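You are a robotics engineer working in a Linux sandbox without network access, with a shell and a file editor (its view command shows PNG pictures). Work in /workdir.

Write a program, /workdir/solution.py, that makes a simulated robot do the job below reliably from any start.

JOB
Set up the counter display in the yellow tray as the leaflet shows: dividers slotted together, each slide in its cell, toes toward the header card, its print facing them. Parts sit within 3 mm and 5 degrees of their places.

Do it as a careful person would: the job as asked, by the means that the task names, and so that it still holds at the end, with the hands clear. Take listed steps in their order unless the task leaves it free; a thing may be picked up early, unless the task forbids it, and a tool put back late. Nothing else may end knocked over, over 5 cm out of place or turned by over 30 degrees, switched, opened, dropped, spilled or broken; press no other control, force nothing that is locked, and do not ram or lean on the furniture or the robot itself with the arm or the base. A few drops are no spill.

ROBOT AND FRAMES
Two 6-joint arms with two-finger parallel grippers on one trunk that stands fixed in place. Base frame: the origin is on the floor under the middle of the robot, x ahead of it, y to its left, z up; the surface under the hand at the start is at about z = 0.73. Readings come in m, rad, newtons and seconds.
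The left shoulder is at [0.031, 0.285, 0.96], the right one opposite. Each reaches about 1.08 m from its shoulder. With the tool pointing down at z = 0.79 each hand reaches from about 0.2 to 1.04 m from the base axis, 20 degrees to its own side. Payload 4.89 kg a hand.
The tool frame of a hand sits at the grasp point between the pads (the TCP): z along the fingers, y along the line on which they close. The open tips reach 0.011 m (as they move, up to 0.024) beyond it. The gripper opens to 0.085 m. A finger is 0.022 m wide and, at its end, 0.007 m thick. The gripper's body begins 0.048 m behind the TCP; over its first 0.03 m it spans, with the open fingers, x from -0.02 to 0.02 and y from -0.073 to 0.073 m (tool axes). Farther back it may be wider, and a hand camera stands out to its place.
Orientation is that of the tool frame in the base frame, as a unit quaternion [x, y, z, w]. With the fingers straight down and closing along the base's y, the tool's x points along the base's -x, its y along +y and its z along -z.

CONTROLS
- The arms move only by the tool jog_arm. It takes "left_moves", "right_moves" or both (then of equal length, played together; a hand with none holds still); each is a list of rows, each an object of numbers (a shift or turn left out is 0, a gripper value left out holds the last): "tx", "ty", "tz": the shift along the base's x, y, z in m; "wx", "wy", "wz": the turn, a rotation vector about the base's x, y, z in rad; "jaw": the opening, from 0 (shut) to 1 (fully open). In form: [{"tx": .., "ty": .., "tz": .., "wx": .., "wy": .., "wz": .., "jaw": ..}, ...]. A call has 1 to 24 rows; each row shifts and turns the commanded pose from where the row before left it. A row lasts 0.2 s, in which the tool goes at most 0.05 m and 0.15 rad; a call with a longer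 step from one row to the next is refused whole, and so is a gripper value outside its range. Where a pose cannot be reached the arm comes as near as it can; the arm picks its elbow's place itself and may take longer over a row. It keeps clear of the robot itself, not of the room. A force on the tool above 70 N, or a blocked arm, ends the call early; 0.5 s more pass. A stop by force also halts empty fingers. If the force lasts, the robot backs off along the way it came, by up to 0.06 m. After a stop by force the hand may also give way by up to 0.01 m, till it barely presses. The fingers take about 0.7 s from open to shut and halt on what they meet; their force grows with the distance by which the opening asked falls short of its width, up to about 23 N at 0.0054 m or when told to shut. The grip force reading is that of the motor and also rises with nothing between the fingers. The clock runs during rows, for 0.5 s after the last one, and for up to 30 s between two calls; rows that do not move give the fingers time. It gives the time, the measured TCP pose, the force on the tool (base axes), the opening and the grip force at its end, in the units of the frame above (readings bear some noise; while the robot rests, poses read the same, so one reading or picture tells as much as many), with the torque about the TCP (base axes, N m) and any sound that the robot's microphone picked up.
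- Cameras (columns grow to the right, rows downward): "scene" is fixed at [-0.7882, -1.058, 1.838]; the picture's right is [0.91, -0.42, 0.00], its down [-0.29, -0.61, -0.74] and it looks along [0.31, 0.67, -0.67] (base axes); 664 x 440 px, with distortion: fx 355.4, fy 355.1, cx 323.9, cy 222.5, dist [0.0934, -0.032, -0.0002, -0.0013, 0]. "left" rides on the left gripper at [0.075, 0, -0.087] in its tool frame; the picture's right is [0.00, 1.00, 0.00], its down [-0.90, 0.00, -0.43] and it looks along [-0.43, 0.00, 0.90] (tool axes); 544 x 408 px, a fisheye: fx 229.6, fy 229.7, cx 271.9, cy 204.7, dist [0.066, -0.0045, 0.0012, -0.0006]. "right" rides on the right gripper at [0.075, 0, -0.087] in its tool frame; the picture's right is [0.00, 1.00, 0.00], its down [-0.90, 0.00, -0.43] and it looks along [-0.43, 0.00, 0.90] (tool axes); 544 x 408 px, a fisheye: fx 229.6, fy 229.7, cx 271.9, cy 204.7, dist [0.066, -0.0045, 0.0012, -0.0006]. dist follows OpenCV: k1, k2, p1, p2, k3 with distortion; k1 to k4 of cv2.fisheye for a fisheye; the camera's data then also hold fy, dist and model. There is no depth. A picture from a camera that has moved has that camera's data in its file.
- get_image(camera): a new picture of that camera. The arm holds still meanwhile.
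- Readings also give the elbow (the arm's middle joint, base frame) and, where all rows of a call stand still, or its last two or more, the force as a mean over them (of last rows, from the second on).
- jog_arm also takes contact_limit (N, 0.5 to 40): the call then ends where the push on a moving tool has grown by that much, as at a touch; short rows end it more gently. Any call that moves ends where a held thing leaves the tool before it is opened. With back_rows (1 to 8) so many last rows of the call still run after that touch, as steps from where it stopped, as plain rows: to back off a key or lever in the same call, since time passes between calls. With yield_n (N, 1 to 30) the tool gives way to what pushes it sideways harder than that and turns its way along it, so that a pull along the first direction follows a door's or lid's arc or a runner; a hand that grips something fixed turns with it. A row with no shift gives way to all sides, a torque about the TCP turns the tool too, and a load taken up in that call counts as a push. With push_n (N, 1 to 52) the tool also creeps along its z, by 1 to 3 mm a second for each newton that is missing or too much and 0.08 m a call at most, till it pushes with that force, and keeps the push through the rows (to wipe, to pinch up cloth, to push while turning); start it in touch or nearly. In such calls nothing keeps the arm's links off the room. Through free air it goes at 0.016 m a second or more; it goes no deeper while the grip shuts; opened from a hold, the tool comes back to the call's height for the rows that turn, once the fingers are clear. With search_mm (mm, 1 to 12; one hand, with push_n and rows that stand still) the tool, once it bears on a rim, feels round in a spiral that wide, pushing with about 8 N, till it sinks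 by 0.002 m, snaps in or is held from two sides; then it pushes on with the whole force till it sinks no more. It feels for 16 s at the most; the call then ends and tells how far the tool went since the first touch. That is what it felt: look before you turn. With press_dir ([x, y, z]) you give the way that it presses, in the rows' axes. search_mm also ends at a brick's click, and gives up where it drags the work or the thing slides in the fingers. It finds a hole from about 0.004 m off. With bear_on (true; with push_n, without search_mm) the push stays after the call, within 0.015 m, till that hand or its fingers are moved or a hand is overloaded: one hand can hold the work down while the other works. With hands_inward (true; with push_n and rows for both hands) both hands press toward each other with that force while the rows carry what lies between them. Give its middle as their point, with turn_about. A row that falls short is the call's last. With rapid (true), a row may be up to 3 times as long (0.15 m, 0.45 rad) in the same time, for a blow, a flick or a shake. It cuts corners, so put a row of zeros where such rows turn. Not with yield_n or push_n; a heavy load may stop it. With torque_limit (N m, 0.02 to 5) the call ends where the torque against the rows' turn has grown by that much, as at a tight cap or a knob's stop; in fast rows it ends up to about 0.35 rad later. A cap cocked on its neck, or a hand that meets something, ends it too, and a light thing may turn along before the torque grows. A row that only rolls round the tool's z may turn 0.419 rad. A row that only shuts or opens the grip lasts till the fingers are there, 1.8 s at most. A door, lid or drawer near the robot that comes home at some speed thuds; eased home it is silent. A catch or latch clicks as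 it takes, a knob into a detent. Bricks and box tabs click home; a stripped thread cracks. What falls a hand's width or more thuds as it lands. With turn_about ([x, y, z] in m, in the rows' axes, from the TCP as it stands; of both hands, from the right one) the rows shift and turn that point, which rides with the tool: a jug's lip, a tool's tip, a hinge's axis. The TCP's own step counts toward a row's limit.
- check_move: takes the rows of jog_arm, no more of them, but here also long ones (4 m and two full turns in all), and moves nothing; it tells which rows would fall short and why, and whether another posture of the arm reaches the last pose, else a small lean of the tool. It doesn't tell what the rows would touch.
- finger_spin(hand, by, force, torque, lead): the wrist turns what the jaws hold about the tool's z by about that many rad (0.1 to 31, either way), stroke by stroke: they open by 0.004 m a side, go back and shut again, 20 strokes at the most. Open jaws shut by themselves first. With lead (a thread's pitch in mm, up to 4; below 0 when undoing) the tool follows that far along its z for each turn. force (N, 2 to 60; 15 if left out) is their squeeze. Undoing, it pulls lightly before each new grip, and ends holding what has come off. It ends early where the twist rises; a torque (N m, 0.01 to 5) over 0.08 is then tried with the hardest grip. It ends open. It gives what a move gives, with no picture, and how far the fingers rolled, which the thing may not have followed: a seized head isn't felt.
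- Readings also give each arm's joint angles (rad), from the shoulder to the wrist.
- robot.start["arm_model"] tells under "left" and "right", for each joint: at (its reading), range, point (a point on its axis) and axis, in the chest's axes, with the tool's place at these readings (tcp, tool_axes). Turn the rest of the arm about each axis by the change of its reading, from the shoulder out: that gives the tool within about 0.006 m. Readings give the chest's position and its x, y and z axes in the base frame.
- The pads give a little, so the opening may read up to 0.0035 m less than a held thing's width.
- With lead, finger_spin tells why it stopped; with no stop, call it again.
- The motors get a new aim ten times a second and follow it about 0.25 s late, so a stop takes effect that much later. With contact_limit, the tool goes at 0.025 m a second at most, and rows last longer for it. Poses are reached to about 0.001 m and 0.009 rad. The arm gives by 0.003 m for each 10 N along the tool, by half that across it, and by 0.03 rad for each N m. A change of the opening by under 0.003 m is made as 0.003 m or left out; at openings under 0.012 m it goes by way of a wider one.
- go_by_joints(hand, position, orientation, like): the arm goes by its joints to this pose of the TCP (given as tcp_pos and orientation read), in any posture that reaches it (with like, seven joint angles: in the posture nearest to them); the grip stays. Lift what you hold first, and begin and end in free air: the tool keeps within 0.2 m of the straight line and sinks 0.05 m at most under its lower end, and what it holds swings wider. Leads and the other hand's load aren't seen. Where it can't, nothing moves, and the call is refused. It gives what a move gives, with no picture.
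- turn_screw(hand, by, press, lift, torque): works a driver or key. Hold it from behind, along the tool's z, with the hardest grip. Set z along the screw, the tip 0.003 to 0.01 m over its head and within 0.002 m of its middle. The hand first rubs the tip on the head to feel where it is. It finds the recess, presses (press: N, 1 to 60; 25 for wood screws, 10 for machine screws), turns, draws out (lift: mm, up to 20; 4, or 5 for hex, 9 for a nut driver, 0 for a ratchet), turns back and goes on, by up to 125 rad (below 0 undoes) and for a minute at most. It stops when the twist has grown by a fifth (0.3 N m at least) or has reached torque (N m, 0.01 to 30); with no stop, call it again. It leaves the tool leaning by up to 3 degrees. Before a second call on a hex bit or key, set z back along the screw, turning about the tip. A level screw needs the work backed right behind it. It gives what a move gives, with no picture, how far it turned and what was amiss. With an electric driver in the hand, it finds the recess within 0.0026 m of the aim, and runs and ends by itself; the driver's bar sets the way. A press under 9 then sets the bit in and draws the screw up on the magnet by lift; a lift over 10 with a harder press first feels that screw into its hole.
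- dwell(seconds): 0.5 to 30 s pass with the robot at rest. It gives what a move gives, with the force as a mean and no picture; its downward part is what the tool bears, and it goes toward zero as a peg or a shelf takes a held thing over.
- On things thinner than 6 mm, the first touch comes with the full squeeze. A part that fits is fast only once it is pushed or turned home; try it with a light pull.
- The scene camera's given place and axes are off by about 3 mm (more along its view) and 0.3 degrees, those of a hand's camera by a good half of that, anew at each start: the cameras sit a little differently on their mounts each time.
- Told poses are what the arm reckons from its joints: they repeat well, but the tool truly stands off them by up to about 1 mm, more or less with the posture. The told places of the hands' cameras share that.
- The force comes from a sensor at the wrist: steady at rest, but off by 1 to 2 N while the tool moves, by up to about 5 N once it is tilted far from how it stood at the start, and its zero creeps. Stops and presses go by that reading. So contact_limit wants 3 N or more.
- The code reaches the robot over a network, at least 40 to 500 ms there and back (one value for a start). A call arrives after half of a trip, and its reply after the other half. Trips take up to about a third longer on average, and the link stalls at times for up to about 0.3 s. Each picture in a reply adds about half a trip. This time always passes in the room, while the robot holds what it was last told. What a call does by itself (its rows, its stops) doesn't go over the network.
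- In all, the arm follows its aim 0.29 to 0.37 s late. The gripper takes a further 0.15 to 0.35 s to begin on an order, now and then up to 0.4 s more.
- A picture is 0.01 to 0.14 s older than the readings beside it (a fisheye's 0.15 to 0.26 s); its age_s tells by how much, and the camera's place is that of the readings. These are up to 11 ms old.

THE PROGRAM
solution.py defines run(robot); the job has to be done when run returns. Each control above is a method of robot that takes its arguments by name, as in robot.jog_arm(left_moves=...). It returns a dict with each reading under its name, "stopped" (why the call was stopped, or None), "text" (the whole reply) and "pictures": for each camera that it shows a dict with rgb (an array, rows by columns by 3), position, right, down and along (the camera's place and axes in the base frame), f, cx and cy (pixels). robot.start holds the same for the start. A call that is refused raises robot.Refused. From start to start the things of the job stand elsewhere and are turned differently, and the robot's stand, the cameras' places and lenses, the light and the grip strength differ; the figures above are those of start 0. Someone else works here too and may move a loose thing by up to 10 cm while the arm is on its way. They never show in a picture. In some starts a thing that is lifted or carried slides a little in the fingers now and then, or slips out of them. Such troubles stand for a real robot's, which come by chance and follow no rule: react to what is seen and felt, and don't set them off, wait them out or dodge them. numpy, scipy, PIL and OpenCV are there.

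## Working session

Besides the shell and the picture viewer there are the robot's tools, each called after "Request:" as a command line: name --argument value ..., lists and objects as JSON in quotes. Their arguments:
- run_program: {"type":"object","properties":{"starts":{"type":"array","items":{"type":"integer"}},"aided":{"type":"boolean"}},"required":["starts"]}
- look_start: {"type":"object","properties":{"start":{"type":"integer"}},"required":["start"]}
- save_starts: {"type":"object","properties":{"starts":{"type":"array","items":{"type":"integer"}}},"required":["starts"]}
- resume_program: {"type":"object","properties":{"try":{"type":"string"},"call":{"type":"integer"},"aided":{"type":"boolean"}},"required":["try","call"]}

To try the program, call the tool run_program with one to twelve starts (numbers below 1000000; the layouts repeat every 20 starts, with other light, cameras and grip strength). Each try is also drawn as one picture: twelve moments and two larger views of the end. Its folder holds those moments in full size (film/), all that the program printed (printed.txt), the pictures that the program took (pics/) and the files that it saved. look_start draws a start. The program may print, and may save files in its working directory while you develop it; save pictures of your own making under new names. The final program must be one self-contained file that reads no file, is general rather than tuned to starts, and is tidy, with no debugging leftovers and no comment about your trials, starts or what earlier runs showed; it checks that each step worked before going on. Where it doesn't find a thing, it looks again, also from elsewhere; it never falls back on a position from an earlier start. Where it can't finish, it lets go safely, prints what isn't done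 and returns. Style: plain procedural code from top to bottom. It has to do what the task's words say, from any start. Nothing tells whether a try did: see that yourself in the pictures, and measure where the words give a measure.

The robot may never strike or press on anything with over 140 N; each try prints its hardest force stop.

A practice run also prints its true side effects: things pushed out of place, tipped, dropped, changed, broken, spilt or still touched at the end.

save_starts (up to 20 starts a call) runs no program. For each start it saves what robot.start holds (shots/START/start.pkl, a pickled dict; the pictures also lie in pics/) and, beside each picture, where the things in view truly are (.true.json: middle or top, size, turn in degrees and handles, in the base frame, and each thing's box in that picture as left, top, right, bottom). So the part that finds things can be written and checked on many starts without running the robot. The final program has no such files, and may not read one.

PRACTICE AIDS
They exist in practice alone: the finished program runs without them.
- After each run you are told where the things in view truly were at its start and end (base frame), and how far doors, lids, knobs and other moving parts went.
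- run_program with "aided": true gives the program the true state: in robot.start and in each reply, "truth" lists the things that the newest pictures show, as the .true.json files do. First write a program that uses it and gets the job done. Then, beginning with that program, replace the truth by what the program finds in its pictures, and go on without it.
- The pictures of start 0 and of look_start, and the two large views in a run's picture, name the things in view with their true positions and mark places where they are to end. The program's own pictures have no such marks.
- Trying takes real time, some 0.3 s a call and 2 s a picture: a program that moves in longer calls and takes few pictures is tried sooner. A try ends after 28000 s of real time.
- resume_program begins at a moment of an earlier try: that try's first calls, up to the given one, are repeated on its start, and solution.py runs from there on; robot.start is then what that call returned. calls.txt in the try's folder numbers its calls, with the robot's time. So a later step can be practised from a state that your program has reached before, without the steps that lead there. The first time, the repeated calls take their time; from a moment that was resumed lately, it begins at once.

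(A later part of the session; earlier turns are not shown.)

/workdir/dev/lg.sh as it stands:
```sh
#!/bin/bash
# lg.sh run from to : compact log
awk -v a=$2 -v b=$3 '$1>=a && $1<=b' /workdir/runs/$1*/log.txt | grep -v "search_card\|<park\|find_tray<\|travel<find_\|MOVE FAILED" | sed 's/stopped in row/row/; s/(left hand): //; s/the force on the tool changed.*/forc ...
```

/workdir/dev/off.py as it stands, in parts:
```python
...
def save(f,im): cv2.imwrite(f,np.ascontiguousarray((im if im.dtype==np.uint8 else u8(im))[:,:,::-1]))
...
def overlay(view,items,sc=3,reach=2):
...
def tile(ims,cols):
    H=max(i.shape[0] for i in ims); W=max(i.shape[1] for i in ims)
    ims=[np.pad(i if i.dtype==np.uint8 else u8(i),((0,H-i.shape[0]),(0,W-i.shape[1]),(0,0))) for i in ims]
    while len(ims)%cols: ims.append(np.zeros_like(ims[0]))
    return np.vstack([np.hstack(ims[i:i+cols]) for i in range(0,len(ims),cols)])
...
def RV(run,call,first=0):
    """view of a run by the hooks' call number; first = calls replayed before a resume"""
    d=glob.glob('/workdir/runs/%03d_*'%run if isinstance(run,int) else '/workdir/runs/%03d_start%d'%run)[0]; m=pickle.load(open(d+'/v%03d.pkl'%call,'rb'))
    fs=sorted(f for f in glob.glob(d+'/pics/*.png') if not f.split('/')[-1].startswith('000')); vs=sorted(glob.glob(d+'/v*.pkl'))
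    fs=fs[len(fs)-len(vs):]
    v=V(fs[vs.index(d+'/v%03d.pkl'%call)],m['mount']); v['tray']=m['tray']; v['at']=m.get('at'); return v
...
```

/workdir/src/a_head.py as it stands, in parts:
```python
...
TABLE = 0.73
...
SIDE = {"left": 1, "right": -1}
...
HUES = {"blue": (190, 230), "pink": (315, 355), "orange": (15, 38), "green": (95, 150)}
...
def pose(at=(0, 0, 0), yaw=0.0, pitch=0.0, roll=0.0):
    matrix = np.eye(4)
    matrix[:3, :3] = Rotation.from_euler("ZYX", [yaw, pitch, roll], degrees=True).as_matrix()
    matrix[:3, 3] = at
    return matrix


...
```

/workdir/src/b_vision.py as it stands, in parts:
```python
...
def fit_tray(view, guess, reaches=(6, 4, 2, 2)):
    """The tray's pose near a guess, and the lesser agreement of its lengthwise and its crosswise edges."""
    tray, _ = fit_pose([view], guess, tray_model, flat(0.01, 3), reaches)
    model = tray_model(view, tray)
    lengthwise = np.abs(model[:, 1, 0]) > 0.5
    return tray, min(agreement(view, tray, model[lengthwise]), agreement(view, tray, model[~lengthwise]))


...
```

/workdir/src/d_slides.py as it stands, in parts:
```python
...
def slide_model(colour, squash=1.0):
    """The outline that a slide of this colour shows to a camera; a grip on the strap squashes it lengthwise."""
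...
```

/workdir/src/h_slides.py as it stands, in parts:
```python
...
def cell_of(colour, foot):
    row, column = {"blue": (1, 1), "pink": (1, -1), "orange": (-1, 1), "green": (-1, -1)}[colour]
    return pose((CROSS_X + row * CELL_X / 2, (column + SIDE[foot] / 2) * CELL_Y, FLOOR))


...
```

```bash
cd /workdir && dev/lg.sh 023_start312 100 156 230; cat dev/cardbench.py; cat dev/drops.py
```

```text
100  244 let_go: l [697.9 89.2 834.1] h-1.7 F[-0.4, -0.2, 0.0] w14.0 g0.1 
101  244 insert_card: LOOK right one-slo[0.72, 0.089, 0.751] y-2 t0
101  244 insert_card: tray [721.6 89.6 730.0] y-1.7 sh1.00
101  244 insert_card: SEATED True
102  249 === 6 set_card ('long', array([[ 1.   ,  0.   ,  0.   , -0.002],
104  254 find_stand: LOOK left 
104  254 find_stand: found [757.3 367.9 730.0] y5.8
105  261 travel: l [613.1 390.9 920.1] h6.1 F[-1.5, 0.5, -0.7] w15.6 g0.0 
106  261 take_from_stand: LOOK left 
106  261 see_stand: fit [757.5 368.2 730.0] y5.9 sh1.00
107  264 take_from_stand: l [614.5 391.6 820.0] h5.6 F[-1.8, 0.6, -0.8] w15.6 g0.1 
108  264 take_from_stand: LOOK left 
108  264 see_stand: fit [758.2 368.0 730.0] y5.8 sh0.98
109  266 take_from_stand: l [615.6 391.4 809.6] h6.2 F[-1.8, 0.6, -0.6] w15.6 g0.1 
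110  269 feel: l [615.2 391.8 780.5] h5.6 F[-1.5, 0.2, -0.8] w15.6 g0.2 
111  271 grasp: l [615.2 391.9 780.5] h5.7 F[-1.4, 0.5, -1.0] w2.7 g18.3 
112  273 lift_card: l [614.2 391.6 839.9] h5.6 F[-2.1, 0.5, -1.3] w2.7 g18.1 
113  275 insert_card: l [592.5 154.7 840.2] h5.9 F[-1.6, 0.8, -0.9] w0.0 g18.5 STOP row 9 the held thing left the tool
113  275 PRINT Trying again: the left hand did not get to its place (row 9 the held thing left the tool
119  295 find_fallen_card: LOOK left 
121  297 find_fallen_card: LOOK left 
123  300 find_fallen_card: LOOK left 
123  300 find_fallen_card: CARD [712.3 25.4 752.8] y-1.6 p-0.1 r15.8
124  309 travel: l [678.7 21.0 921.0] h-1.7 F[-0.5, 0.2, 0.2] w17.9 g0.1 
126  316 take_fallen_card: l [679.0 20.7 808.1] h-1.7 F[-0.5, 0.2, 0.4] w17.9 g0.1 
127  320 feel: l [679.4 21.9 774.0] h-1.7 F[-0.9, 0.0, 0.6] w17.9 g0.0 
128  322 grasp: l [679.4 21.9 774.1] h-1.3 F[-0.5, 0.4, 0.7] w3.1 g18.4 
129  325 take_fallen_card: l [679.3 21.9 793.3] h-1.3 F[-0.5, -0.2, -0.1] w2.7 g18.2 
130  325 take_fallen_card: LOOK left one-slo[0.718, 0.021, 0.77] y-1 t0 header [0.749, 0.44, 0.805] y6 t4
130  325 take_fallen_card: tray [722.2 87.4 730.0] y-1.5 sh1.00
131  327 lift_card: l [679.2 22.6 837.0] h-1.3 F[-0.6, -0.2, -0.3] w2.7 g18.1 
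132  329 insert_card: l [688.3 88.4 836.4] h-1.3 F[-0.6, -0.5, 0.5] w2.7 g18.2 
133  331 insert_card: l [689.4 155.5 830.5] h-1.7 F[-0.7, -0.2, 0.6] w2.7 g17.8 
134  331 insert_card: LOOK left one-slo[0.728, 0.155, 0.807] y-2 t0
134  331 see_tray: tray [722.2 87.6 730.0] y-1.5 sh0.99
135  337 travel: r [747.5 -11.4 927.9] h98.6 F[-2.8, -0.2, 2.6] w85.0 g0.0 
136  337 see_card: LOOK right 
136  337 see_card: tray [721.6 89.7 730.0] y-1.4 sh0.57
136  337 see_card: WAYUP kept True 0.727 0.026
136  337 insert_card: GRIP [-38.6 0.4 40.5] y180.0 p0.2 r180.0 intray [4.2 66.5 59.9] y-0.2 r0.1
137  338 insert_card: l [682.9 156.1 826.0] h-1.7 F[-0.5, -0.1, 0.1] w2.7 g18.5 
138  340 line_up: l [685.1 156.0 816.7] h-1.7 F[-0.5, 0.0, 0.7] w2.7 g18.3 
139  342 line_up: l [685.1 155.9 816.7] h-1.3 F[-0.3, -0.1, 0.5] w2.7 g18.4 
140  343 line_up: l [685.1 155.9 816.7] h-1.3 F[-0.2, -0.2, 0.3] w2.7 g18.3 
141  345 line_up: l [684.2 156.0 816.9] h-1.7 F[-0.3, 0.2, 0.4] w2.7 g18.2 
142  348 feel: l [684.4 156.1 795.6] h-1.6 F[-0.4, 0.3, 0.1] w2.7 g18.3 
143  351 lower_long: l [681.8 156.3 795.7] h-1.6 F[0.1, 0.0, 0.0] w2.7 g18.3 
144  353 feel: l [681.6 156.2 785.2] h-1.6 F[-0.6, 0.0, 0.4] w2.7 g18.2 
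145  355 set_jaws: l [681.6 156.2 785.3] h-1.6 F[-0.7, 0.0, 0.3] w14.0 g0.0 
146  357 let_go: l [681.4 156.3 835.1] h-1.6 F[-0.5, 0.2, -0.2] w14.0 g0.0 
147  357 insert_card: LOOK right three-s[0.719, 0.089, 0.751] y-91 t0 one-slo[0.72, 0.156, 0.751] y-2 t0
147  357 insert_card: tray [720.6 89.5 730.0] y-1.4 sh0.99
147  357 insert_card: SEATED True
148  362 === 7 draw_tray_near ()
148  362 === 8 set_pair ('blue',)
151  372 find_slide: LOOK right 
151  372 find_slide: blue [587.7 -283.0 730.0] y-4.9
152  375 travel: r [584.1 -313.9 810.1] h-94.7 F[-1.4, -0.2, 2.9] w85.0 g0.1 
153  375 look_down_on: LOOK right 
153  375 read_slide: fit [587.0 -282.9 730.0] y-4.0 sh0.97 intray [-124.2 -375.7 0.0] y-2.6
153  375 read_foot: WORD L0.30 R0.78
154  377 take_slide: r [600.6 -287.3 802.2] h-94.1 F[-1.6, 0.3, 2.2] w65.9 g0.0 
155  380 feel: r [600.4 -287.5 770.6] h-94.1 F[-1.7, 0.3, 2.2] w65.9 g0.1 
156  383 grasp: r [600.1 -287.2 771.4] h-94.2 F[-1.0, -0.1, 5.8] w34.3 g9.4 
exec(open('/workdir/dev/off.py').read())
import sys, time
from multiprocessing import Pool
if len(sys.argv)>1: exec(open(sys.argv[1]).read())
CASES=[(17,(39,41,43),'cross',(785,94,-15),(818.4,167.4,733.6)),(17,(56,58,60),'cross',(818,167,-14),(815.8,153,732.1)),
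 (17,(81,83,85),'cross',(650,141,-135),(634.4,153.2,773.2)),(17,(143,145,147),'long',(739,-14,-16),(748.5,8.2,771.1)),
 (17,(204,206,208),'long',(739,-15,-16),(740.5,-10.4,770.6)),(17,(273,275,277),'long',(737,52,-2.5),(738,52,751)),
 (18,(59,61,63),'cross',(696,152,-88),(696,152,751)),(18,(65,67,69),'cross',(696,152,-88),(696,152,751)),
 (16,(15,17,19,21),'long',(672,-68,13),(671,-68,763)),(16,(33,35,37,39),'long',None,None),(16,(51,53,55,57),'long',None,None),(16,(69,71,73,75),'header',None,None)]
def one(c):
    run,calls,kind,near,true,seed=c
    V_=[RV(run,k) for k in calls]; tray=V_[0]['tray']
    if near is None:
        import re
        L=[l for l in open(glob.glob('/workdir/runs/016*/log.txt')[0]) if ' set_jaws' in l and int(l.split()[0])<calls[0]][-1]
        x,y,z,h=map(float,re.search(r'\[(\S+) (\S+) (\S+)\] h(\S+)',L).groups()); near=(x,y,h)
        if calls[0]==51: near=(x+140*np.cos(np.radians(h)),y+140*np.sin(np.radians(h)),h)
    others=[]
    if run==17 and calls[0]>100 or run==16: others.append(tray@pose((CROSS_X,0,FLOOR),90))
    if run==17 and calls[0]>200: others.append(tray@pose((CROSS_X,-CELL_Y,FLOOR)))
    if run==17 and calls[0]>270: others.append(tray@pose((CROSS_X,0,FLOOR)))
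    st={17:pose((0.8635,0.28,TABLE),-15.3),16:pose((0.8106,0.2168,TABLE),13.4),18:pose((.853,.429,TABLE),1)}[run]
    n={39:[0,1,3,4],56:[0,1,3,4],81:[0,1,3,4],143:[1,3,4],204:[3,4],273:[4],59:[0,1,3,4],65:[0,1,3,4],15:[1,3,4],33:[3,4],51:[4],69:[]}[calls[0]]
    others+=[st@in_stand((*STAND_SLOTS,HEADER_SLOT)[k]) for k in n]
    near=np.array(near)+np.random.default_rng(seed).normal(size=3)*(12,12,4)*(seed>0); t=time.time(); card=search_card(V_,kind,pose((near[0]/1000,near[1]/1000,TABLE),near[2]),others)
    return '%s %s %s -> %s sh %.2f  true %s (%.1fs)'%(run,calls[0],kind,None if card is None else ps(card@pose(HIGH[kind]/2*Z)),0 if card is None else np.mean([agreement(v,card,card_model(kind)) for v in V_]),true,time.time()-t)
with Pool(2) as p: print('\n'.join(p.map(one,[c+(k,) for c in CASES for k in range(3)])))

# deliberate card drops, to exercise the recovery
_D = {"rng": None, "left": 0, "phase": 0, "seen": 0}
_SKIP = globals().get("_SKIP", ("set_slide", "check_slides", "check_display"))
_jog2 = jog
def jog(w, hand, steps, opening=None, **k):
    who = _who(1)
    if _D["left"] and w.card and hand == "left" and w.holds["left"] and opening is None and who[1:2] in (["lift_card"], ["insert_card"]):
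        _D["seen"] += 1
        if _D["seen"] > _D["phase"]:
            n = int(len(steps) * _D["rng"].uniform(0.5 if who[1] == "lift_card" else 0.0, 1)); _D["left"] -= 1
            _D["seen"] = 0; _D["phase"] = _D["rng"].choice([1, 1, 2])
            rows = [dict(zip(("tx", "ty", "tz", "wx", "wy", "wz"), map(float, s))) for s in list(steps[:n + 4]) + [np.zeros(6)] * 3][:24]
            rows[min(n, len(rows) - 3)]["jaw"] = (w.width["left"] + 0.012) / JAW_SPAN
            note(w, w.robot.jog_arm(left_moves=rows)); _log('DROP in %s row %d of %d at %s' % (who[1], n, len(steps), _pt(w.at["left"])))
            note(w, w.robot.jog_arm(left_moves=[{"tz": 0.0}] * 2))
            return "dropped on purpose"
    return _jog2(w, hand, steps, opening, **k)
_persist2 = persist
def persist(w, step, *a):
    if step.__name__ in _SKIP: _S["step"] += 1; return
    if step.__name__ == "set_card":
        _D["rng"] = np.random.default_rng(int(abs(w.robot.start["left_tcp_pos"][0]) * 1e4) + _S["step"] + 1000 * globals().get("_SEED", 0))
        _D.update(left=globals().get("_N", 1), seen=0, phase=_D["rng"].choice([0, 1, 1, 1, 1, 2, 2, 3]))
    return _persist2(w, step, *a)
```

```bash
cd /workdir && for d in runs/0{1[3-9],2[0-3]}_*; do [ -f $d/log.txt ] && awk -v d=$d '/STOP.*held thing left/{print d, "PREV", prev; print "   ", substr($0,1,130); f=1} /(STRAY|CARD) /{if(f){print "    ", $0; f=0}} /: [lr] \[/{prev=substr($0,1,80)}' $d/log.txt; done | cut -c1-150 | head -120
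```

```text
runs/013_start101 PREV 216  508 set_jaws<take_slide: r [667.3 -396.6 774.6] h-92.7 F[-0.3, 0.2, 3.2] w3
    217  510 travel<carry_slide: r [656.0 -288.0 838.6] h-92.2 F[-0.1, -0.1, 0.3] w32.8 g0.0 STOP stopped in row 8 (right hand): the h
     227  541 find_stray<set_slide: STRAY [637.4 -331.4 742.1] y-15.3 p-6.7 r14.8
runs/013_start104 PREV 262  615 set_jaws<take_slide: r [492.2 -48.1 775.2] h-75.8 F[-0.6, 0.2, 3.5] w31
    263  616 travel<carry_slide: r [491.6 -48.2 804.2] h-75.8 F[-0.4, 0.0, -2.1] w34.0 g0.0 STOP stopped in row 2 (right hand): the he
     273  645 find_stray<set_slide: STRAY [481.1 -48.0 728.6] y15.9 p1.7 r-1.5
runs/013_start104 PREV 370  847 feel<take_slide: r [517.0 130.4 777.3] h-95.5 F[-0.8, -0.2, -0.1] w66.2
    371  850 set_jaws<take_slide: r [517.2 130.1 776.9] h-95.1 F[-0.5, -0.4, -0.8] w43.7 g0.7 STOP stopped in row 3 (right hand): the 
     382  882 find_stray<set_slide: STRAY [503.3 134.2 732.1] y-5.8 p1.6 r0.1
runs/013_start105 PREV 108  254 set_jaws<take_card: l [714.0 464.6 779.4] h1.1 F[-0.5, 0.3, 0.3] w2.8 g
    109  256 take_card<set_divider: l [713.6 464.4 839.4] h1.1 F[0.0, 0.2, 0.4] w0.0 g33.6 STOP stopped in row 7 (left hand): the held
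runs/017_start108 PREV  71  207 jog<travel: r [450.0 -450.3 999.0] h-0.2 F[0.3, 0.9, -0.1] w85.2 g0.0 
     73  215 jog<pass_to_right: l [733.1 224.6 1031.2] h-135.2 F[0.2, -0.1, 1.1] w0.0 g23.8 STOP stopped in row 8 (left hand): the hel
      85  245 find_fallen_card<set_card: CARD [634.4 153.2 773.2] y-125.4 p0.4 r-85.6
runs/020_start205 PREV 275  635 grasp<take_slide: r [830.2 -46.1 777.0] h83.2 F[1.1, -0.6, 5.0] w32.0 g
    276  637 travel<carry_slide: r [826.9 -41.1 834.9] h77.6 F[0.3, -0.7, -0.3] w28.1 g0.1 STOP stopped in row 4 (right hand): the hel
     286  669 find_stray<set_slide: STRAY [796.7 -44.9 729.2] y-4.4 p2.1 r-0.6
runs/020_start208 PREV 156  410 grasp<take_slide: r [830.4 -291.6 775.6] h-86.7 F[-1.1, -0.7, 2.1] w31.
    157  413 travel<carry_slide: r [828.0 -69.0 838.1] h-90.0 F[-1.6, -1.4, -1.0] w26.2 g0.0 STOP stopped in row 11 (right hand): the 
     167  447 find_stray<set_slide: STRAY [798.9 -108.9 734.3] y-7.1 p1.7 r0.2
runs/020_start208 PREV 211  551 grasp<take_slide: r [954.5 -467.2 775.3] h-85.2 F[0.6, -0.4, 5.2] w31.4
    212  553 travel<carry_slide: r [953.6 -467.1 832.6] h-85.1 F[-0.4, -0.3, -0.5] w25.9 g0.1 STOP stopped in row 3 (right hand): the 
     222  586 find_stray<set_slide: STRAY [944.6 -460.1 729.2] y-2.3 p1.6 r-0.5
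runs/020_start213 PREV 281  644 grasp<take_slide: r [876.5 -114.4 775.7] h86.3 F[0.6, 1.1, 4.8] w30.8 g
    282  646 travel<carry_slide: r [874.2 -114.3 835.0] h85.3 F[-0.7, 0.4, -1.3] w27.2 g0.0 STOP stopped in row 4 (right hand): the he
     292  677 find_stray<set_slide: STRAY [819.1 -12.2 741.3] y178.1 p3.7 r22.3
runs/021_start205 PREV  38  677 : r [760.5 53.6 783.6] h-87.4 F[-1.4, 0.1, 3.0] w32.0 g13.0 
     39  678 : r [760.6 53.8 827.4] h-87.0 F[-0.5, 0.7, -1.4] w28.1 g0.1 STOP stopped in row 4 (right hand): the held thing left the t
      45  692 find_stray<set_slide: STRAY [768.9 59.8 733.6] y176.9 p1.3 r-0.5
runs/021_start205 PREV  63  733 : r [760.6 54.4 781.7] h-86.8 F[-1.6, 0.0, 1.8] w34.3 g9.9 
     64  735 : r [760.4 54.4 828.3] h-87.2 F[-1.0, 0.0, -0.9] w31.2 g0.0 STOP stopped in row 4 (right hand): the held thing left the t
      70  749 find_stray<set_slide: STRAY [768.7 62.5 733.5] y-176.9 p1.6 r-0.3
runs/021_start205 PREV 145  886 : r [760.4 53.9 782.9] h-87.8 F[-1.1, 0.4, 3.5] w31.6 g13.0 
    146  888 : r [760.9 54.1 828.0] h-87.1 F[-0.9, 0.2, -1.1] w27.7 g0.2 STOP stopped in row 4 (right hand): the held thing left the t
     152  902 find_stray<set_slide: STRAY [768.9 59.6 733.5] y176.7 p1.9 r-1.1
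runs/021_start205 PREV 171  945 : r [761.4 54.2 781.7] h-87.6 F[-1.8, -0.3, 2.4] w33.9 g9.2 
    172  947 : r [760.6 53.7 828.3] h-86.8 F[-0.9, -0.2, -1.1] w31.2 g0.0 STOP stopped in row 4 (right hand): the held thing left the 
     178  961 find_stray<set_slide: STRAY [770.3 61.3 733.5] y178.8 p1.5 r-0.8
runs/021_start205 PREV 242 1080 : r [760.1 54.5 782.5] h-87.3 F[-1.6, 0.4, 3.7] w32.0 g12.7 
    243 1081 : r [760.2 54.7 828.0] h-87.0 F[-1.1, 0.5, -1.0] w28.1 g0.0 STOP stopped in row 4 (right hand): the held thing left the t
     249 1095 find_stray<set_slide: STRAY [768.8 59.6 733.4] y178.2 p1.5 r-0.1
runs/021_start205 PREV 267 1136 : r [760.4 54.4 783.2] h-87.4 F[-0.9, -1.3, 3.2] w34.7 g9.9 
    268 1137 : r [760.5 55.3 826.7] h-86.9 F[-0.2, 0.7, -1.1] w31.2 g0.1 STOP stopped in row 4 (right hand): the held thing left the t
     274 1152 find_stray<set_slide: STRAY [769.0 61.4 733.4] y-179.8 p1.3 r-0.4
runs/021_start205 PREV 337 1269 : r [759.9 55.9 783.0] h-86.5 F[-2.3, 0.1, 3.8] w32.0 g12.8 
    338 1271 : r [761.1 54.7 827.7] h-86.6 F[-0.4, 0.4, -1.7] w27.7 g0.1 STOP stopped in row 4 (right hand): the held thing left the t
     344 1285 find_stray<set_slide: STRAY [768.7 60.4 733.5] y-179.4 p1.7 r-0.5
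runs/021_start205 PREV 362 1324 : r [760.2 53.5 781.9] h-86.0 F[-2.2, 0.3, 1.9] w34.3 g9.6 
    363 1326 : r [759.8 54.8 827.7] h-86.6 F[-0.8, 0.4, -1.3] w31.2 g0.1 STOP stopped in row 4 (right hand): the held thing left the t
     369 1340 find_stray<set_slide: STRAY [768.8 60.3 733.6] y-177.7 p1.7 r-0.8
runs/022_start101 PREV 101  197 : r [817.7 -246.5 819.8] h-95.8 F[-0.1, -0.1, -0.8] w36.4 g5.2 
    103  199 : r [818.1 -246.3 795.1] h-95.8 F[0.1, -0.3, 0.8] w33.5 g0.0 STOP stopped in row 5 (right hand): the held thing left the 
runs/022_start104 PREV  88  165 : r [498.9 -222.0 768.3] h-84.2 F[0.2, 0.0, 4.6] w34.8 g12.5 
     89  166 : r [500.0 -222.2 809.9] h-85.9 F[0.6, 0.4, -0.4] w34.0 g0.1 STOP stopped in row 3 (right hand): the held thing left the 
runs/022_start104 PREV 106  197 : r [497.9 -222.6 778.1] h-85.4 F[-3.1, -0.9, 12.7] w31.4 g23.9 
    107  198 : r [500.6 -222.7 819.3] h-85.9 F[-0.1, -0.1, -0.1] w27.4 g0.1 STOP stopped in row 5 (right hand): the held thing left th
runs/022_start104 PREV 184  335 : r [497.4 -221.8 770.0] h-85.4 F[-3.1, -0.6, 7.1] w30.7 g22.9 
    185  337 : r [499.4 -222.1 783.4] h-85.2 F[-0.8, -0.1, 2.6] w32.9 g2.0 STOP stopped in row 1 (right hand): the held thing left the
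runs/022_start104 PREV 202  367 : r [500.2 -222.9 776.9] h-85.1 F[1.4, 1.7, 6.4] w30.3 g11.5 
    203  369 : r [498.7 -222.6 820.4] h-86.4 F[0.3, -0.2, -0.2] w28.5 g0.9 STOP stopped in row 4 (right hand): the held thing left the
runs/022_start205 PREV 108  207 : r [639.1 -223.3 776.0] h-93.7 F[0.4, 0.3, 5.4] w31.6 g12.5 
    109  208 : r [638.7 -224.3 818.7] h-94.5 F[-0.1, 0.2, -0.2] w28.1 g0.2 STOP stopped in row 3 (right hand): the held thing left the
runs/022_start205 PREV 176  333 : r [638.8 -227.2 771.0] h-94.3 F[-0.2, 0.7, 2.8] w32.4 g13.0 
    177  334 : r [639.1 -227.2 818.5] h-94.7 F[-0.7, 0.7, -0.8] w28.1 g0.0 STOP stopped in row 4 (right hand): the held thing left the
runs/022_start205 PREV 204  385 : r [639.5 -223.5 777.6] h-94.3 F[-0.3, 0.2, 6.5] w31.2 g10.9 
    205  386 : r [638.7 -223.9 820.4] h-94.8 F[0.1, 0.3, -0.7] w28.1 g0.0 STOP stopped in row 4 (right hand): the held thing left the 
runs/022_start213 PREV 221  424 : r [699.7 -277.5 776.0] h-91.5 F[1.1, -0.2, 4.5] w30.8 g14.7 
    222  425 : r [697.7 -277.0 820.8] h-92.4 F[-0.1, 0.6, -1.6] w18.0 g0.0 STOP stopped in row 4 (right hand): the held thing left the
runs/023_start301 PREV 221  517 grasp<take_slide: r [583.5 -396.1 772.2] h-92.0 F[-2.4, -0.5, 4.9] w33.
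    222  521 travel<carry_slide: r [596.4 -121.7 835.2] h-91.4 F[-0.1, -1.6, 0.0] w31.3 g0.0 STOP stopped in row 14 (right hand): the 
     232  553 find_stray<set_slide: STRAY [567.7 -162.0 728.8] y-4.4 p1.6 r-1.3
runs/023_start301 PREV 280  677 grasp<take_slide: r [612.9 -245.1 773.9] h-93.1 F[-2.0, 1.1, 8.0] w36.3
    281  679 travel<carry_slide: r [612.9 -230.6 833.0] h-93.1 F[-0.4, -1.1, 0.0] w40.7 g0.1 STOP stopped in row 5 (right hand): the h
     291  710 find_stray<set_slide: STRAY [727.6 -327.3 730.0] y-1.2 p1.2 r3.1
runs/023_start301 PREV 299  734 grasp<take_slide: r [741.8 -331.8 771.9] h-91.3 F[0.7, -0.9, 4.2] w32.9
    300  736 travel<carry_slide: r [688.7 -224.0 834.9] h-91.3 F[-0.5, -0.7, -0.6] w30.4 g0.0 STOP stopped in row 9 (right hand): the 
     310  768 find_stray<set_slide: STRAY None
runs/023_start312 PREV 112  273 lift_card<take_from_stand: l [614.2 391.6 839.9] h5.6 F[-2.1, 0.5, -1.3
    113  275 insert_card<set_card: l [592.5 154.7 840.2] h5.9 F[-1.6, 0.8, -0.9] w0.0 g18.5 STOP stopped in row 9 (left hand): the hel
     123  300 find_fallen_card<retake_card: CARD [712.3 25.4 752.8] y-1.6 p-0.1 r15.8
runs/023_start312 PREV 212  516 grasp<take_slide: r [602.5 -107.5 771.4] h-91.7 F[-1.6, -0.9, 5.7] w34.
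    213  519 travel<carry_slide: r [768.2 -32.6 835.4] h-91.4 F[-1.3, 0.0, 2.7] w30.0 g0.1 STOP stopped in row 10 (right hand): the he
     223  551 find_stray<set_slide: STRAY [759.2 -37.1 768.6] y-0.3 p1.6 r-4.5
runs/023_start312 PREV 282  695 grasp<take_slide: r [816.8 -279.0 771.1] h97.1 F[-0.1, -0.3, 3.0] w34.7
    283  698 travel<carry_slide: r [766.8 -195.5 835.4] h38.5 F[-1.4, 0.3, 0.9] w30.4 g0.1 STOP stopped in row 12 (right hand): the he
     293  728 find_stray<set_slide: STRAY [786.1 -238.2 729.5] y129.8 p1.8 r0.1
```

```bash
cd /workdir; cat runs/023_start314/printed.txt | cut -c1-170; grep -n "search_slides\|find_slide\|read_slide" runs/023_start314/log.txt | cut -c1-200 | head -50
```

```text
220 Trying again: the orange slide is not where it was.
228 Trying again: the orange slide is not where it was.
236 Trying again: the orange slide is not where it was.
244 Trying again: the right hand did not get to its place (out of reach).
252 Trying again: the orange slide is not where it was.
260 Trying again: the orange slide is not where it was.
268 Trying again: the orange slide is not where it was.
276 Stopped: the orange slide is not where it was. Not done: the orange slides, the green slides, checking the slides, the header card, putting the tray back, the last ch
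277 END real 882 s, sim 726 s, calls 277, looks 77
184:126  318 travel<find_slide: r [723.4 -459.3 936.9] h-88.5 F[0.0, 0.8, -0.3] w85.2 g0.0 
185:127  318 find_slide<take_from_table: LOOK right 
186:127  318 find_slide<take_from_table: blue [615.7 -236.1 730.0] y-175.9 p0.0 r0.0
188:130  326 look_down_on<read_slide: LOOK right 
189:130  326 read_slide<take_from_table: fit [615.7 -235.9 730.0] y-176.6 p0.0 r0.0 sh0.98 intray [-80.9 -364.4 0.0] y-178.3 p0.0 r0.0
190:130  326 read_foot<read_slide: WORD L0.30 R0.76
208:144  363 travel<find_slide: r [722.1 -459.2 936.9] h-88.4 F[0.1, 1.0, -0.4] w85.2 g0.1 
209:145  363 find_slide<take_from_table: LOOK right 
210:145  363 find_slide<take_from_table: blue 
211:147  372 travel<find_slide: r [742.2 -16.4 936.9] h91.5 F[-1.4, -0.2, -0.1] w85.2 g0.1 
212:148  372 find_slide<take_from_table: LOOK right 
213:148  372 find_slide<take_from_table: blue [776.6 -145.7 730.0] y-3.2 p0.0 r0.0 | [753.9 182.5 730.0] y176.4 p0.0 r0.0
215:151  382 look_down_on<read_slide: LOOK right 
216:151  382 read_slide<take_from_table: fit [776.8 -145.3 730.0] y-3.6 p0.0 r0.0 sh0.97 intray [82.7 -278.4 0.0] y-5.3 p0.0 r0.0
217:151  382 read_foot<read_slide: WORD L0.89 R0.50
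236:164  415 travel<find_slide: r [724.2 -457.4 936.8] h-88.1 F[0.7, 1.0, 0.0] w85.2 g0.0 
237:165  415 find_slide<take_from_table: LOOK right 
238:165  415 find_slide<take_from_table: pink [775.6 -323.5 730.0] y15.3 p0.0 r0.0
240:167  418 look_down_on<read_slide: LOOK right 
241:167  418 read_slide<take_from_table: fit [775.3 -322.7 730.0] y15.9 p0.0 r0.0 sh0.98 intray [75.9 -455.8 0.0] y14.2 p0.0 r0.0
242:167  418 read_foot<read_slide: WORD L0.89 R0.49
260:180  451 travel<find_slide: r [723.3 -458.5 936.4] h-88.6 F[0.4, 2.3, -0.3] w85.2 g0.0 
261:181  451 find_slide<take_from_table: LOOK right 
262:181  451 find_slide<take_from_table: pink 
263:183  460 travel<find_slide: r [740.7 -18.8 936.8] h91.7 F[-0.9, 1.0, 1.5] w85.2 g0.1 
264:184  460 find_slide<take_from_table: LOOK right 
265:184  460 find_slide<take_from_table: pink [599.4 -58.3 730.0] y2.0 p0.0 r0.0
267:187  470 look_down_on<read_slide: LOOK right 
268:187  470 read_slide<take_from_table: fit [600.0 -58.2 730.0] y2.2 p0.0 r0.0 sh0.98 intray [-91.8 -185.9 0.0] y0.4 p0.0 r0.0
269:187  470 read_foot<read_slide: WORD L0.32 R0.82
288:200  501 travel<find_slide: r [723.8 -458.4 936.9] h-88.5 F[-0.6, 1.2, -0.6] w84.8 g0.1 
289:201  501 find_slide<take_from_table: LOOK right 
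290:201  501 find_slide<take_from_table: orange [599.6 -333.9 730.0] y-6.2 p0.0 r0.0 | [307.0 -685.6 730.0] y26.3 p0.0 r0.0
292:203  504 look_down_on<read_slide: LOOK right 
293:203  504 read_slide<take_from_table: fit [599.0 -333.8 730.0] y-6.0 p0.0 r0.0 sh0.98 intray [-101.1 -461.7 0.0] y-7.7 p0.0 r0.0
294:203  504 read_foot<read_slide: WORD L0.89 R0.48
312:217  539 travel<find_slide: r [725.1 -459.0 937.5] h-88.1 F[-0.6, 1.4, 0.2] w85.2 g0.1 
313:218  539 find_slide<take_from_table: LOOK right 
314:218  539 find_slide<take_from_table: orange [306.2 -687.4 730.0] y26.3 p0.0 r0.0
316:220  544 look_down_on<read_slide: LOOK right 
317:220  544 read_slide<take_from_table: fit [303.9 -684.8 730.0] y24.5 p0.0 r0.0 sh0.03 intray [-407.3 -803.2 0.0] y22.8 p0.0 r0.0
324:225  565 travel<find_slide: r [723.3 -460.5 936.2] h-88.2 F[-0.5, 0.9, 0.2] w85.2 g0.0 
325:226  565 find_slide<take_from_table: LOOK right 
326:226  565 find_slide<take_from_table: orange [306.4 -687.5 730.0] y26.2 p0.0 r0.0
328:228  570 look_down_on<read_slide: LOOK right 
329:228  570 read_slide<take_from_table: fit [306.1 -686.9 730.0] y25.9 p0.0 r0.0 sh0.02 intray [-405.1 -805.4 0.0] y24.2 p0.0 r0.0
336:233  590 travel<find_slide: r [723.0 -460.7 937.5] h-88.6 F[-0.3, 1.5, 0.6] w85.2 g0.0 
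337:234  590 find_slide<take_from_table: LOOK right 
338:234  590 find_slide<take_from_table: orange [305.0 -688.1 730.0] y26.2 p0.0 r0.0
340:236  595 look_down_on<read_slide: LOOK right 
```

```bash
cd /workdir && cat runs/023_start317/printed.txt | cut -c1-170; grep -n "check_display\|check_slides" runs/023_start317/log.txt | cut -c1-200 | head -40
```

```text
318 Trying again: the pink right slide is not seen in its place.
324 Trying again: the pink right slide is not seen in its place.
330 Trying again: the pink right slide is not seen in its place.
336 Trying again: the pink right slide is not seen in its place.
342 Trying again: the pink right slide is not seen in its place.
348 Trying again: the pink right slide is not seen in its place.
354 Trying again: the pink right slide is not seen in its place.
360 Stopped: the pink right slide is not seen in its place. Not done: the last check.
361 END real 1046 s, sim 858 s, calls 361, looks 94
402:277  632 === 12 check_slides ()
403:278  635 travel<check_slides: r [762.3 -88.0 889.2] h-88.8 F[-2.0, 0.8, -0.9] w85.2 g0.0 
404:279  635 check_slides: LOOK right 
405:279  635 see_tray<check_slides: tray [760.3 3.5 730.0] y1.1 p0.0 r0.0 sh0.97
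406:279  635 check_slides: fit [829.6 105.6 734.0] y-0.6 p0.0 r0.0 sh0.57 intray [71.2 100.8 4.0] y-1.7 p0.0 r0.0
407:279  635 check_slides: fit [830.3 38.9 734.0] y1.8 p0.0 r0.0 sh0.88 intray [70.6 34.1 4.0] y0.7 p0.0 r0.0
408:279  635 check_slides: fit [831.7 -28.3 734.0] y0.2 p0.0 r0.0 sh0.97 intray [70.7 -33.1 4.0] y-0.9 p0.0 r0.0
409:279  635 check_slides: fit [833.2 -95.5 734.0] y2.9 p0.0 r0.0 sh0.93 intray [71.0 -100.3 4.0] y1.9 p0.0 r0.0
410:279  635 check_slides: fit [683.5 102.4 734.0] y-1.1 p0.0 r0.0 sh0.62 intray [-75.0 100.4 4.0] y-2.2 p0.0 r0.0
411:279  635 check_slides: fit [684.7 36.6 734.0] y1.6 p0.0 r0.0 sh0.83 intray [-75.0 34.5 4.0] y0.5 p0.0 r0.0
412:279  635 check_slides: fit [686.6 -32.3 734.0] y0.7 p0.0 r0.0 sh0.97 intray [-74.4 -34.4 4.0] y-0.3 p0.0 r0.0
413:279  635 check_slides: fit [687.1 -99.2 734.0] y2.4 p0.0 r0.0 sh0.95 intray [-75.1 -101.2 4.0] y1.4 p0.0 r0.0
466:316  726 === 15 check_display ()
468:318  728 look_at_tray<check_display: LOOK left 
470:318  728 check_display: fit [905.3 109.5 734.0] y2.5 p0.0 r0.0 sh0.89 intray [69.5 102.4 4.0] y0.7 p0.0 r0.0
471:318  728 check_display: fit [907.5 40.8 734.0] y3.2 p0.0 r0.0 sh0.90 intray [69.6 33.7 4.0] y1.5 p0.0 r0.0
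472:318  728 check_display: fit [909.1 -26.9 734.0] y3.4 p0.0 r0.0 sh0.85 intray [69.1 -34.1 4.0] y1.7 p0.0 r0.0
473:318  728 check_display: fit [913.4 -99.6 734.0] y5.3 p0.0 r0.0 sh0.24 intray [71.2 -106.8 4.0] y3.6 p0.0 r0.0
481:324  746 look_at_tray<check_display: LOOK left 
483:324  746 check_display: fit [905.6 109.3 734.0] y2.3 p0.0 r0.0 sh0.88 intray [69.6 102.2 4.0] y0.5 p0.0 r0.0
484:324  746 check_display: fit [907.3 40.8 734.0] y3.4 p0.0 r0.0 sh0.90 intray [69.2 33.7 4.0] y1.6 p0.0 r0.0
485:324  746 check_display: fit [909.7 -27.2 734.0] y3.4 p0.0 r0.0 sh0.84 intray [69.4 -34.4 4.0] y1.6 p0.0 r0.0
486:324  746 check_display: fit [911.2 -95.6 734.0] y3.3 p0.0 r0.0 sh0.20 intray [68.8 -102.8 4.0] y1.5 p0.0 r0.0
494:330  764 look_at_tray<check_display: LOOK left 
496:330  764 check_display: fit [904.2 109.2 734.0] y2.1 p0.0 r0.0 sh0.89 intray [68.2 102.3 4.0] y0.3 p0.0 r0.0
497:330  764 check_display: fit [907.4 40.7 734.0] y3.4 p0.0 r0.0 sh0.90 intray [69.3 33.8 4.0] y1.6 p0.0 r0.0
498:330  764 check_display: fit [909.7 -26.9 734.0] y3.5 p0.0 r0.0 sh0.81 intray [69.5 -33.9 4.0] y1.7 p0.0 r0.0
499:330  764 check_display: fit [922.1 -104.4 734.0] y8.2 p0.0 r0.0 sh0.40 intray [79.5 -111.7 4.0] y6.4 p0.0 r0.0
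507:336  782 look_at_tray<check_display: LOOK left 
509:336  782 check_display: fit [904.5 109.1 734.0] y1.9 p0.0 r0.0 sh0.89 intray [68.4 102.3 4.0] y0.1 p0.0 r0.0
510:336  782 check_display: fit [907.1 40.6 734.0] y3.7 p0.0 r0.0 sh0.90 intray [68.9 33.8 4.0] y1.9 p0.0 r0.0
511:336  782 check_display: fit [909.3 -27.4 734.0] y3.0 p0.0 r0.0 sh0.88 intray [69.0 -34.3 4.0] y1.3 p0.0 r0.0
512:336  782 check_display: fit [911.2 -95.4 734.0] y3.0 p0.0 r0.0 sh0.24 intray [68.8 -102.3 4.0] y1.2 p0.0 r0.0
520:342  800 look_at_tray<check_display: LOOK left 
522:342  800 check_display: fit [904.2 109.3 734.0] y2.2 p0.0 r0.0 sh0.87 intray [68.4 102.3 4.0] y0.4 p0.0 r0.0
523:342  800 check_display: fit [906.9 40.7 734.0] y3.4 p0.0 r0.0 sh0.89 intray [68.9 33.6 4.0] y1.6 p0.0 r0.0
524:342  800 check_display: fit [909.3 -27.1 734.0] y2.9 p0.0 r0.0 sh0.89 intray [69.2 -34.3 4.0] y1.1 p0.0 r0.0
525:342  800 check_display: fit [912.9 -98.7 734.0] y4.2 p0.0 r0.0 sh0.24 intray [70.5 -105.9 4.0] y2.4 p0.0 r0.0
533:348  818 look_at_tray<check_display: LOOK left 
535:348  818 check_display: fit [904.7 109.1 734.0] y2.1 p0.0 r0.0 sh0.88 intray [68.9 102.2 4.0] y0.3 p0.0 r0.0
```

```bash
cd /workdir && cat > /tmp/a.py <<'E'
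exec(open('/workdir/dev/off.py').read())
v=RV((23,317),318); tray=fit_tray(v,v['tray'])[0]
a=overlay(v,[(tray@cell_of(c,f),slide_model(c)) for c in HUES for f in SIDE],2)
v2=RV((23,314),218)
b=overlay(v2,[(pose((.3062,-.6874,TABLE),26.3),slide_model('orange'))],2)
save('/tmp/z.png',tile([a,b],2))
E
python3 /tmp/a.py; sed -n 440,470p runs/023_start317/log.txt | cut -c1-170
```

```text
295  676 insert_card<set_card: GRIP [-40.0 0.2 130.9] y-180.0 p30.0 r-180.0 intray [143.2 1.1 68.9] y-90.2 p0.3 r0.4
296  678 insert_card<set_card: l [900.9 46.2 923.0] h-88.7 F[1.2, -1.0, 1.1] w2.7 g37.2 
297  680 line_up<lower_header: l [901.7 44.9 907.3] h-88.3 F[0.7, -0.5, 0.5] w2.7 g37.5 
298  681 line_up<lower_header: l [902.1 45.7 905.9] h-88.8 F[0.7, -1.3, 0.6] w2.7 g37.6 
299  682 line_up<lower_header: l [901.9 44.9 906.8] h-88.8 F[0.4, -1.1, 0.4] w2.7 g37.4 
300  684 line_up<lower_header: l [901.9 45.6 908.0] h-88.3 F[1.0, -1.3, 0.4] w2.7 g37.8 
301  686 lower_header<insert_card: l [909.4 45.9 907.2] h-88.5 F[-1.3, -0.9, 0.8] w2.7 g37.8 
302  689 feel<ease_down: l [909.8 45.6 891.2] h-88.5 F[-0.2, -0.8, 0.7] w2.7 g37.6 
303  691 feel<lower_header: l [908.8 45.5 866.6] h-88.4 F[-0.1, -0.7, 0.5] w2.7 g37.3 
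304  693 set_jaws<let_go: l [908.7 45.5 866.6] h-88.4 F[0.3, -0.9, 1.0] w29.9 g0.1 
305  695 let_go<insert_card: l [908.9 45.7 916.8] h-88.4 F[0.4, -0.9, 0.7] w29.9 g0.1 
306  695 insert_card<set_card: LOOK right header [0.91, 0.006, 0.801] y-88 t0
306  695 seated<insert_card: fit [908.7 6.7 734.3] y-89.0 p-0.0 r-1.1 sh1.00 intray [148.5 -0.2 4.3] y-90.0 p-0.0 r-1.1
306  695 insert_card<set_card: SEATED True
307  700 travel<park: r [449.6 -449.6 1000.3] h0.0 F[-1.3, 0.6, -0.7] w85.2 g0.2 
307  700 === 14 put_tray_back ()
308  704 travel<look_at_tray: l [752.7 30.8 953.5] h1.2 F[0.3, -0.8, 0.6] w85.2 g0.0 
309  704 look_at_tray<shove_tray: LOOK left 
309  704 see_tray<look_at_tray: tray [761.4 2.2 730.0] y1.6 p0.0 r0.0 sh0.65
310  709 travel<shove_tray: l [581.0 -3.0 795.4] h1.5 F[1.2, -0.9, 0.5] w85.2 g0.0 
311  712 feel<shove_tray: l [581.1 -3.1 761.7] h1.5 F[0.4, -0.3, 0.5] w85.2 g0.1 
313  720 feel<shove_tray: l [670.9 0.2 761.3] h1.5 F[-1.4, -1.3, 0.3] w85.2 g0.3 
314  722 shove_tray<put_tray_back: l [663.5 0.4 801.4] h1.5 F[0.6, -1.1, -0.4] w85.2 g0.1 
315  726 travel<look_at_tray: l [768.0 61.4 952.5] h1.9 F[0.1, -0.4, 1.3] w85.2 g0.0 
316  726 look_at_tray<shove_tray: LOOK left three-s[0.836, 0.005, 0.751] y-88 t0 one-slo[0.834, 0.073, 0.751] y2 t0 one-slo[0.836, 0.006, 0.751] y2 t0 one-slo[0.838, -0.0
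316  726 see_tray<look_at_tray: tray [839.3 4.8 730.0] y1.7 p0.0 r0.0 sh1.00
316  726 === 15 check_display ()
317  728 travel<look_at_tray: l [768.2 62.5 952.5] h1.9 F[-0.3, -1.3, 1.2] w85.2 g0.2 
318  728 look_at_tray<check_display: LOOK left 
318  728 see_tray<look_at_tray: tray [839.0 5.0 730.0] y1.7 p0.0 r0.0 sh1.00
318  728 check_display: fit [905.3 109.5 734.0] y2.5 p0.0 r0.0 sh0.89 intray [69.5 102.4 4.0] y0.7 p0.0 r0.0
```

View /tmp/z.png

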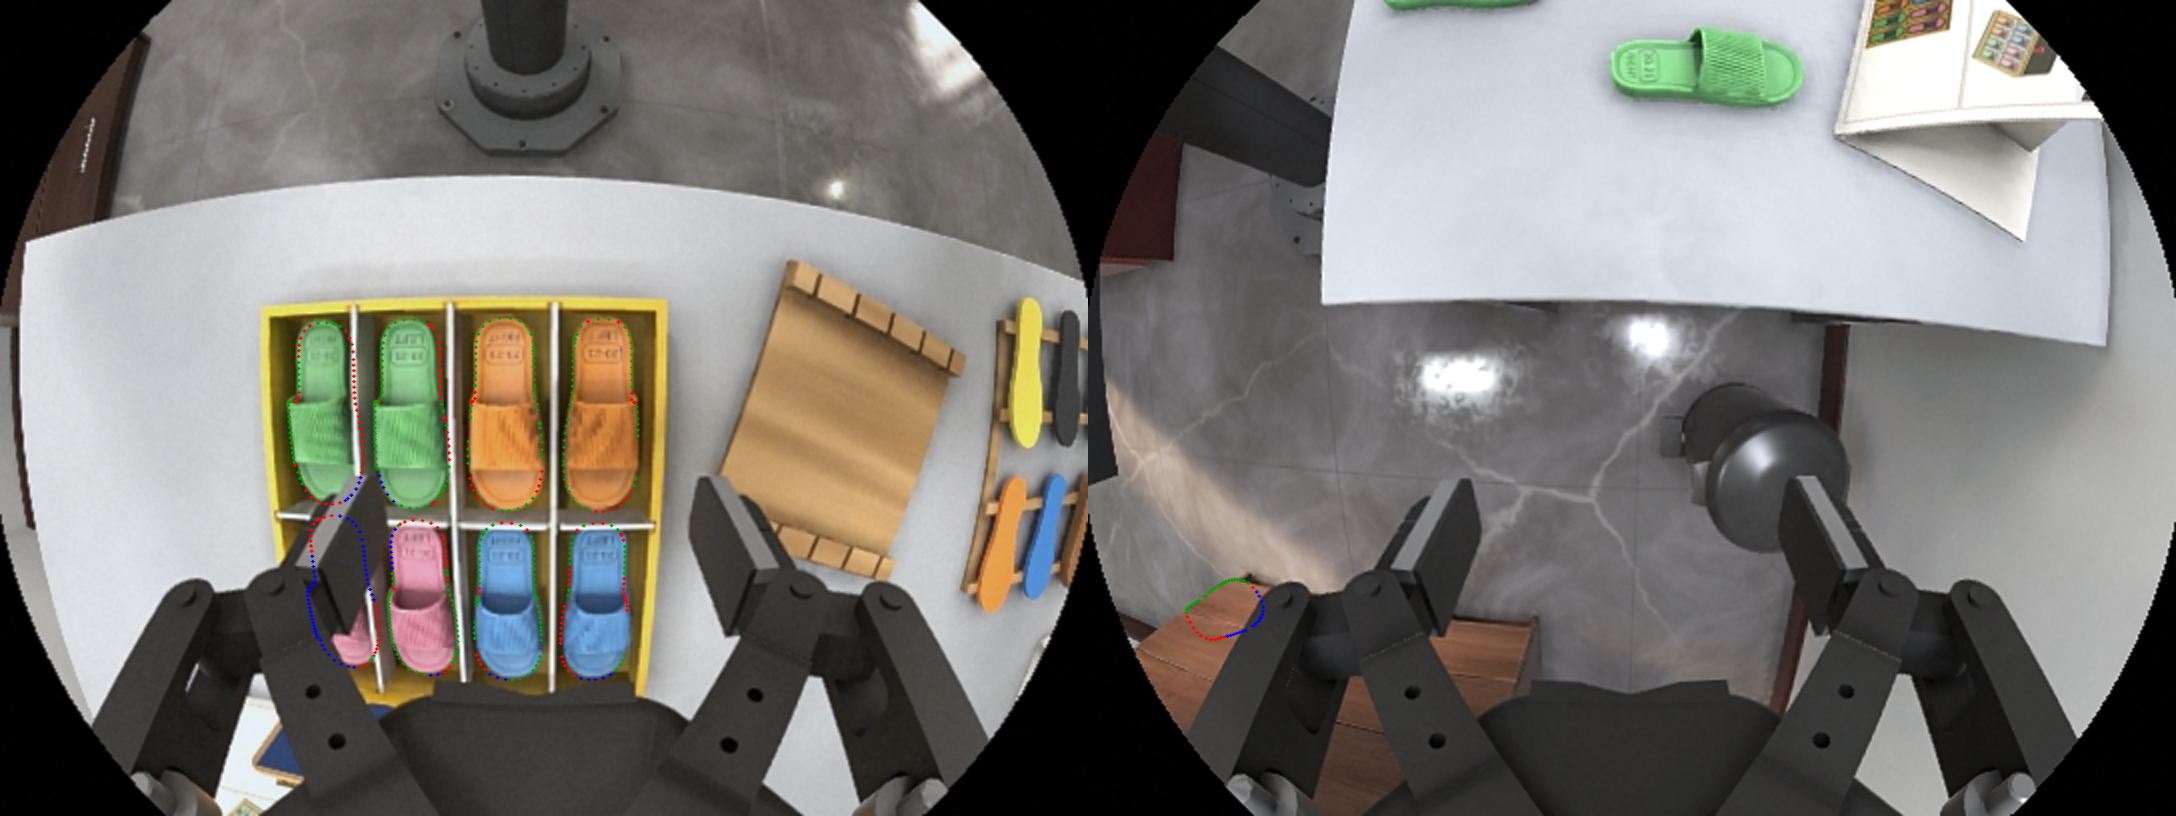

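```bash
cd /workdir && ls runs/023_start317/pics | tail -8; ls runs/023_start317 | grep -v pkl; tail -5 runs/023_start317/calls.txt; for s in 300 301 302 303 304 306 307 312 315 316 317; do echo $s; grep "check_slides: fit" runs/023_start$s/log.txt | tail -8 | sed 's/.*intray \[//; s/ 4.0\].*//' | tr '\n' '|'; echo;  grep "check_display: fit" runs/023_start$s/log.txt | head -8 | sed 's/.*intray \[//; s/ 4.0\].*//' | tr '\n' '|'; echo; grep -c "shove_tray" runs/023_start$s/log.txt; done
```

```text
402_left.json
402_left.png
405_left.json
405_left.png
408_left.json
408_left.png
411_left.json
411_left.png
calls.txt
film
film.png
log.txt
pics
printed.txt
solution.py
357 844.5 s get_image
358 849.0 s jog_arm
359 853.4 s jog_arm
360 853.5 s get_image
361 858.0 s jog_arm
300
70.4 33.1|70.6 100.7|70.8 -33.0|71.0 -101.3|-76.0 99.8|-75.7 33.0|-76.8 -100.8|-76.1 -33.6|
70.4 32.6|71.4 102.0|70.6 -33.1|71.2 -101.6|-75.9 100.0|-75.6 32.3|-76.4 -100.8|-76.1 -33.4|
0
301
72.1 100.9|70.2 34.4|71.1 -33.1|70.3 -100.8|-76.1 33.2|-76.4 99.9|-75.4 -99.1|-76.0 -34.3|
71.2 33.7|71.9 -33.3|71.2 -102.2|-75.5 32.3|-75.8 100.3|-75.0 -99.3|-75.7 -34.1|72.7 101.8|
0
302
71.9 34.3|70.6 99.7|71.0 -32.6|71.8 -99.5|-74.5 100.8|-74.8 34.5|-74.5 -99.5|-75.1 -33.5|
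72.3 33.8|71.1 100.5|71.3 -33.1|73.0 -103.8|-75.2 100.8|-75.0 33.6|-75.2 -98.9|-75.0 -33.6|
12
303
72.0 34.1|70.9 99.9|71.2 -33.3|70.8 -100.1|-75.6 100.4|-76.3 34.5|-75.6 -100.4|-75.3 -33.5|
72.1 33.4|71.3 100.5|71.7 -33.5|71.5 -100.8|-75.5 100.3|-75.8 33.9|-75.7 -100.3|-75.5 -33.5|
0
304
71.9 34.0|71.8 100.3|71.8 -32.7|72.5 -100.4|-75.1 100.1|-75.5 33.8|-74.7 -100.4|-74.5 -34.2|
72.2 33.3|72.2 101.2|72.0 -32.9|72.6 -101.1|-74.6 100.2|-75.5 32.8|-74.3 -100.7|-74.6 -34.0|
0
306
72.3 99.1|71.2 33.3|72.0 -33.4|71.3 -100.6|-75.1 100.9|-75.8 32.6|-74.6 -33.5|-74.4 -99.8|
72.1 100.3|70.9 32.8|71.8 -33.7|71.9 -104.0|-74.9 100.6|-75.6 31.9|-74.7 -33.3|-74.7 -99.4|
18
307
70.4 33.7|71.0 101.5|70.3 -33.0|71.0 -100.1|-75.4 101.4|-75.8 34.9|-76.1 -101.5|-75.8 -32.9|
70.4 33.1|71.2 102.7|70.4 -33.3|71.1 -102.0|-75.5 101.5|-76.2 33.8|-75.6 -101.5|-75.8 -32.7|
0
312
71.6 33.7|70.5 100.5|71.4 -33.6|71.4 -100.6|-74.7 100.5|-75.0 33.9|-74.6 -33.7|-75.8 -99.0|
71.4 33.2|71.5 -34.1|71.5 -101.3|-74.7 101.0|-74.9 33.1|-74.6 -33.9|-75.8 -99.5|71.3 101.5|
6
315
71.7 34.2|71.5 101.0|71.6 -33.0|72.5 -100.1|-74.7 100.3|-74.5 34.6|-75.3 -100.5|-73.9 -33.6|
71.2 33.5|71.5 101.6|71.5 -33.0|72.8 -101.3|-74.2 100.1|-73.9 33.3|-74.7 -100.1|-73.9 -33.3|
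0
316
70.3 33.7|69.9 100.0|70.9 -100.0|70.9 -32.9|-74.9 100.7|-76.4 34.3|-76.3 -100.6|-75.7 -33.9|
69.8 33.2|69.7 102.1|70.3 -103.5|70.6 -33.6|-76.1 100.9|-76.8 33.1|-76.7 -100.8|-76.1 -34.0|
12
317
71.2 100.8|70.6 34.1|70.7 -33.1|71.0 -100.3|-75.0 100.4|-75.0 34.5|-74.4 -34.4|-75.1 -101.2|
69.5 102.4|69.6 33.7|69.1 -34.1|71.2 -106.8|69.6 102.2|69.2 33.7|69.4 -34.4|68.8 -102.8|
12
```

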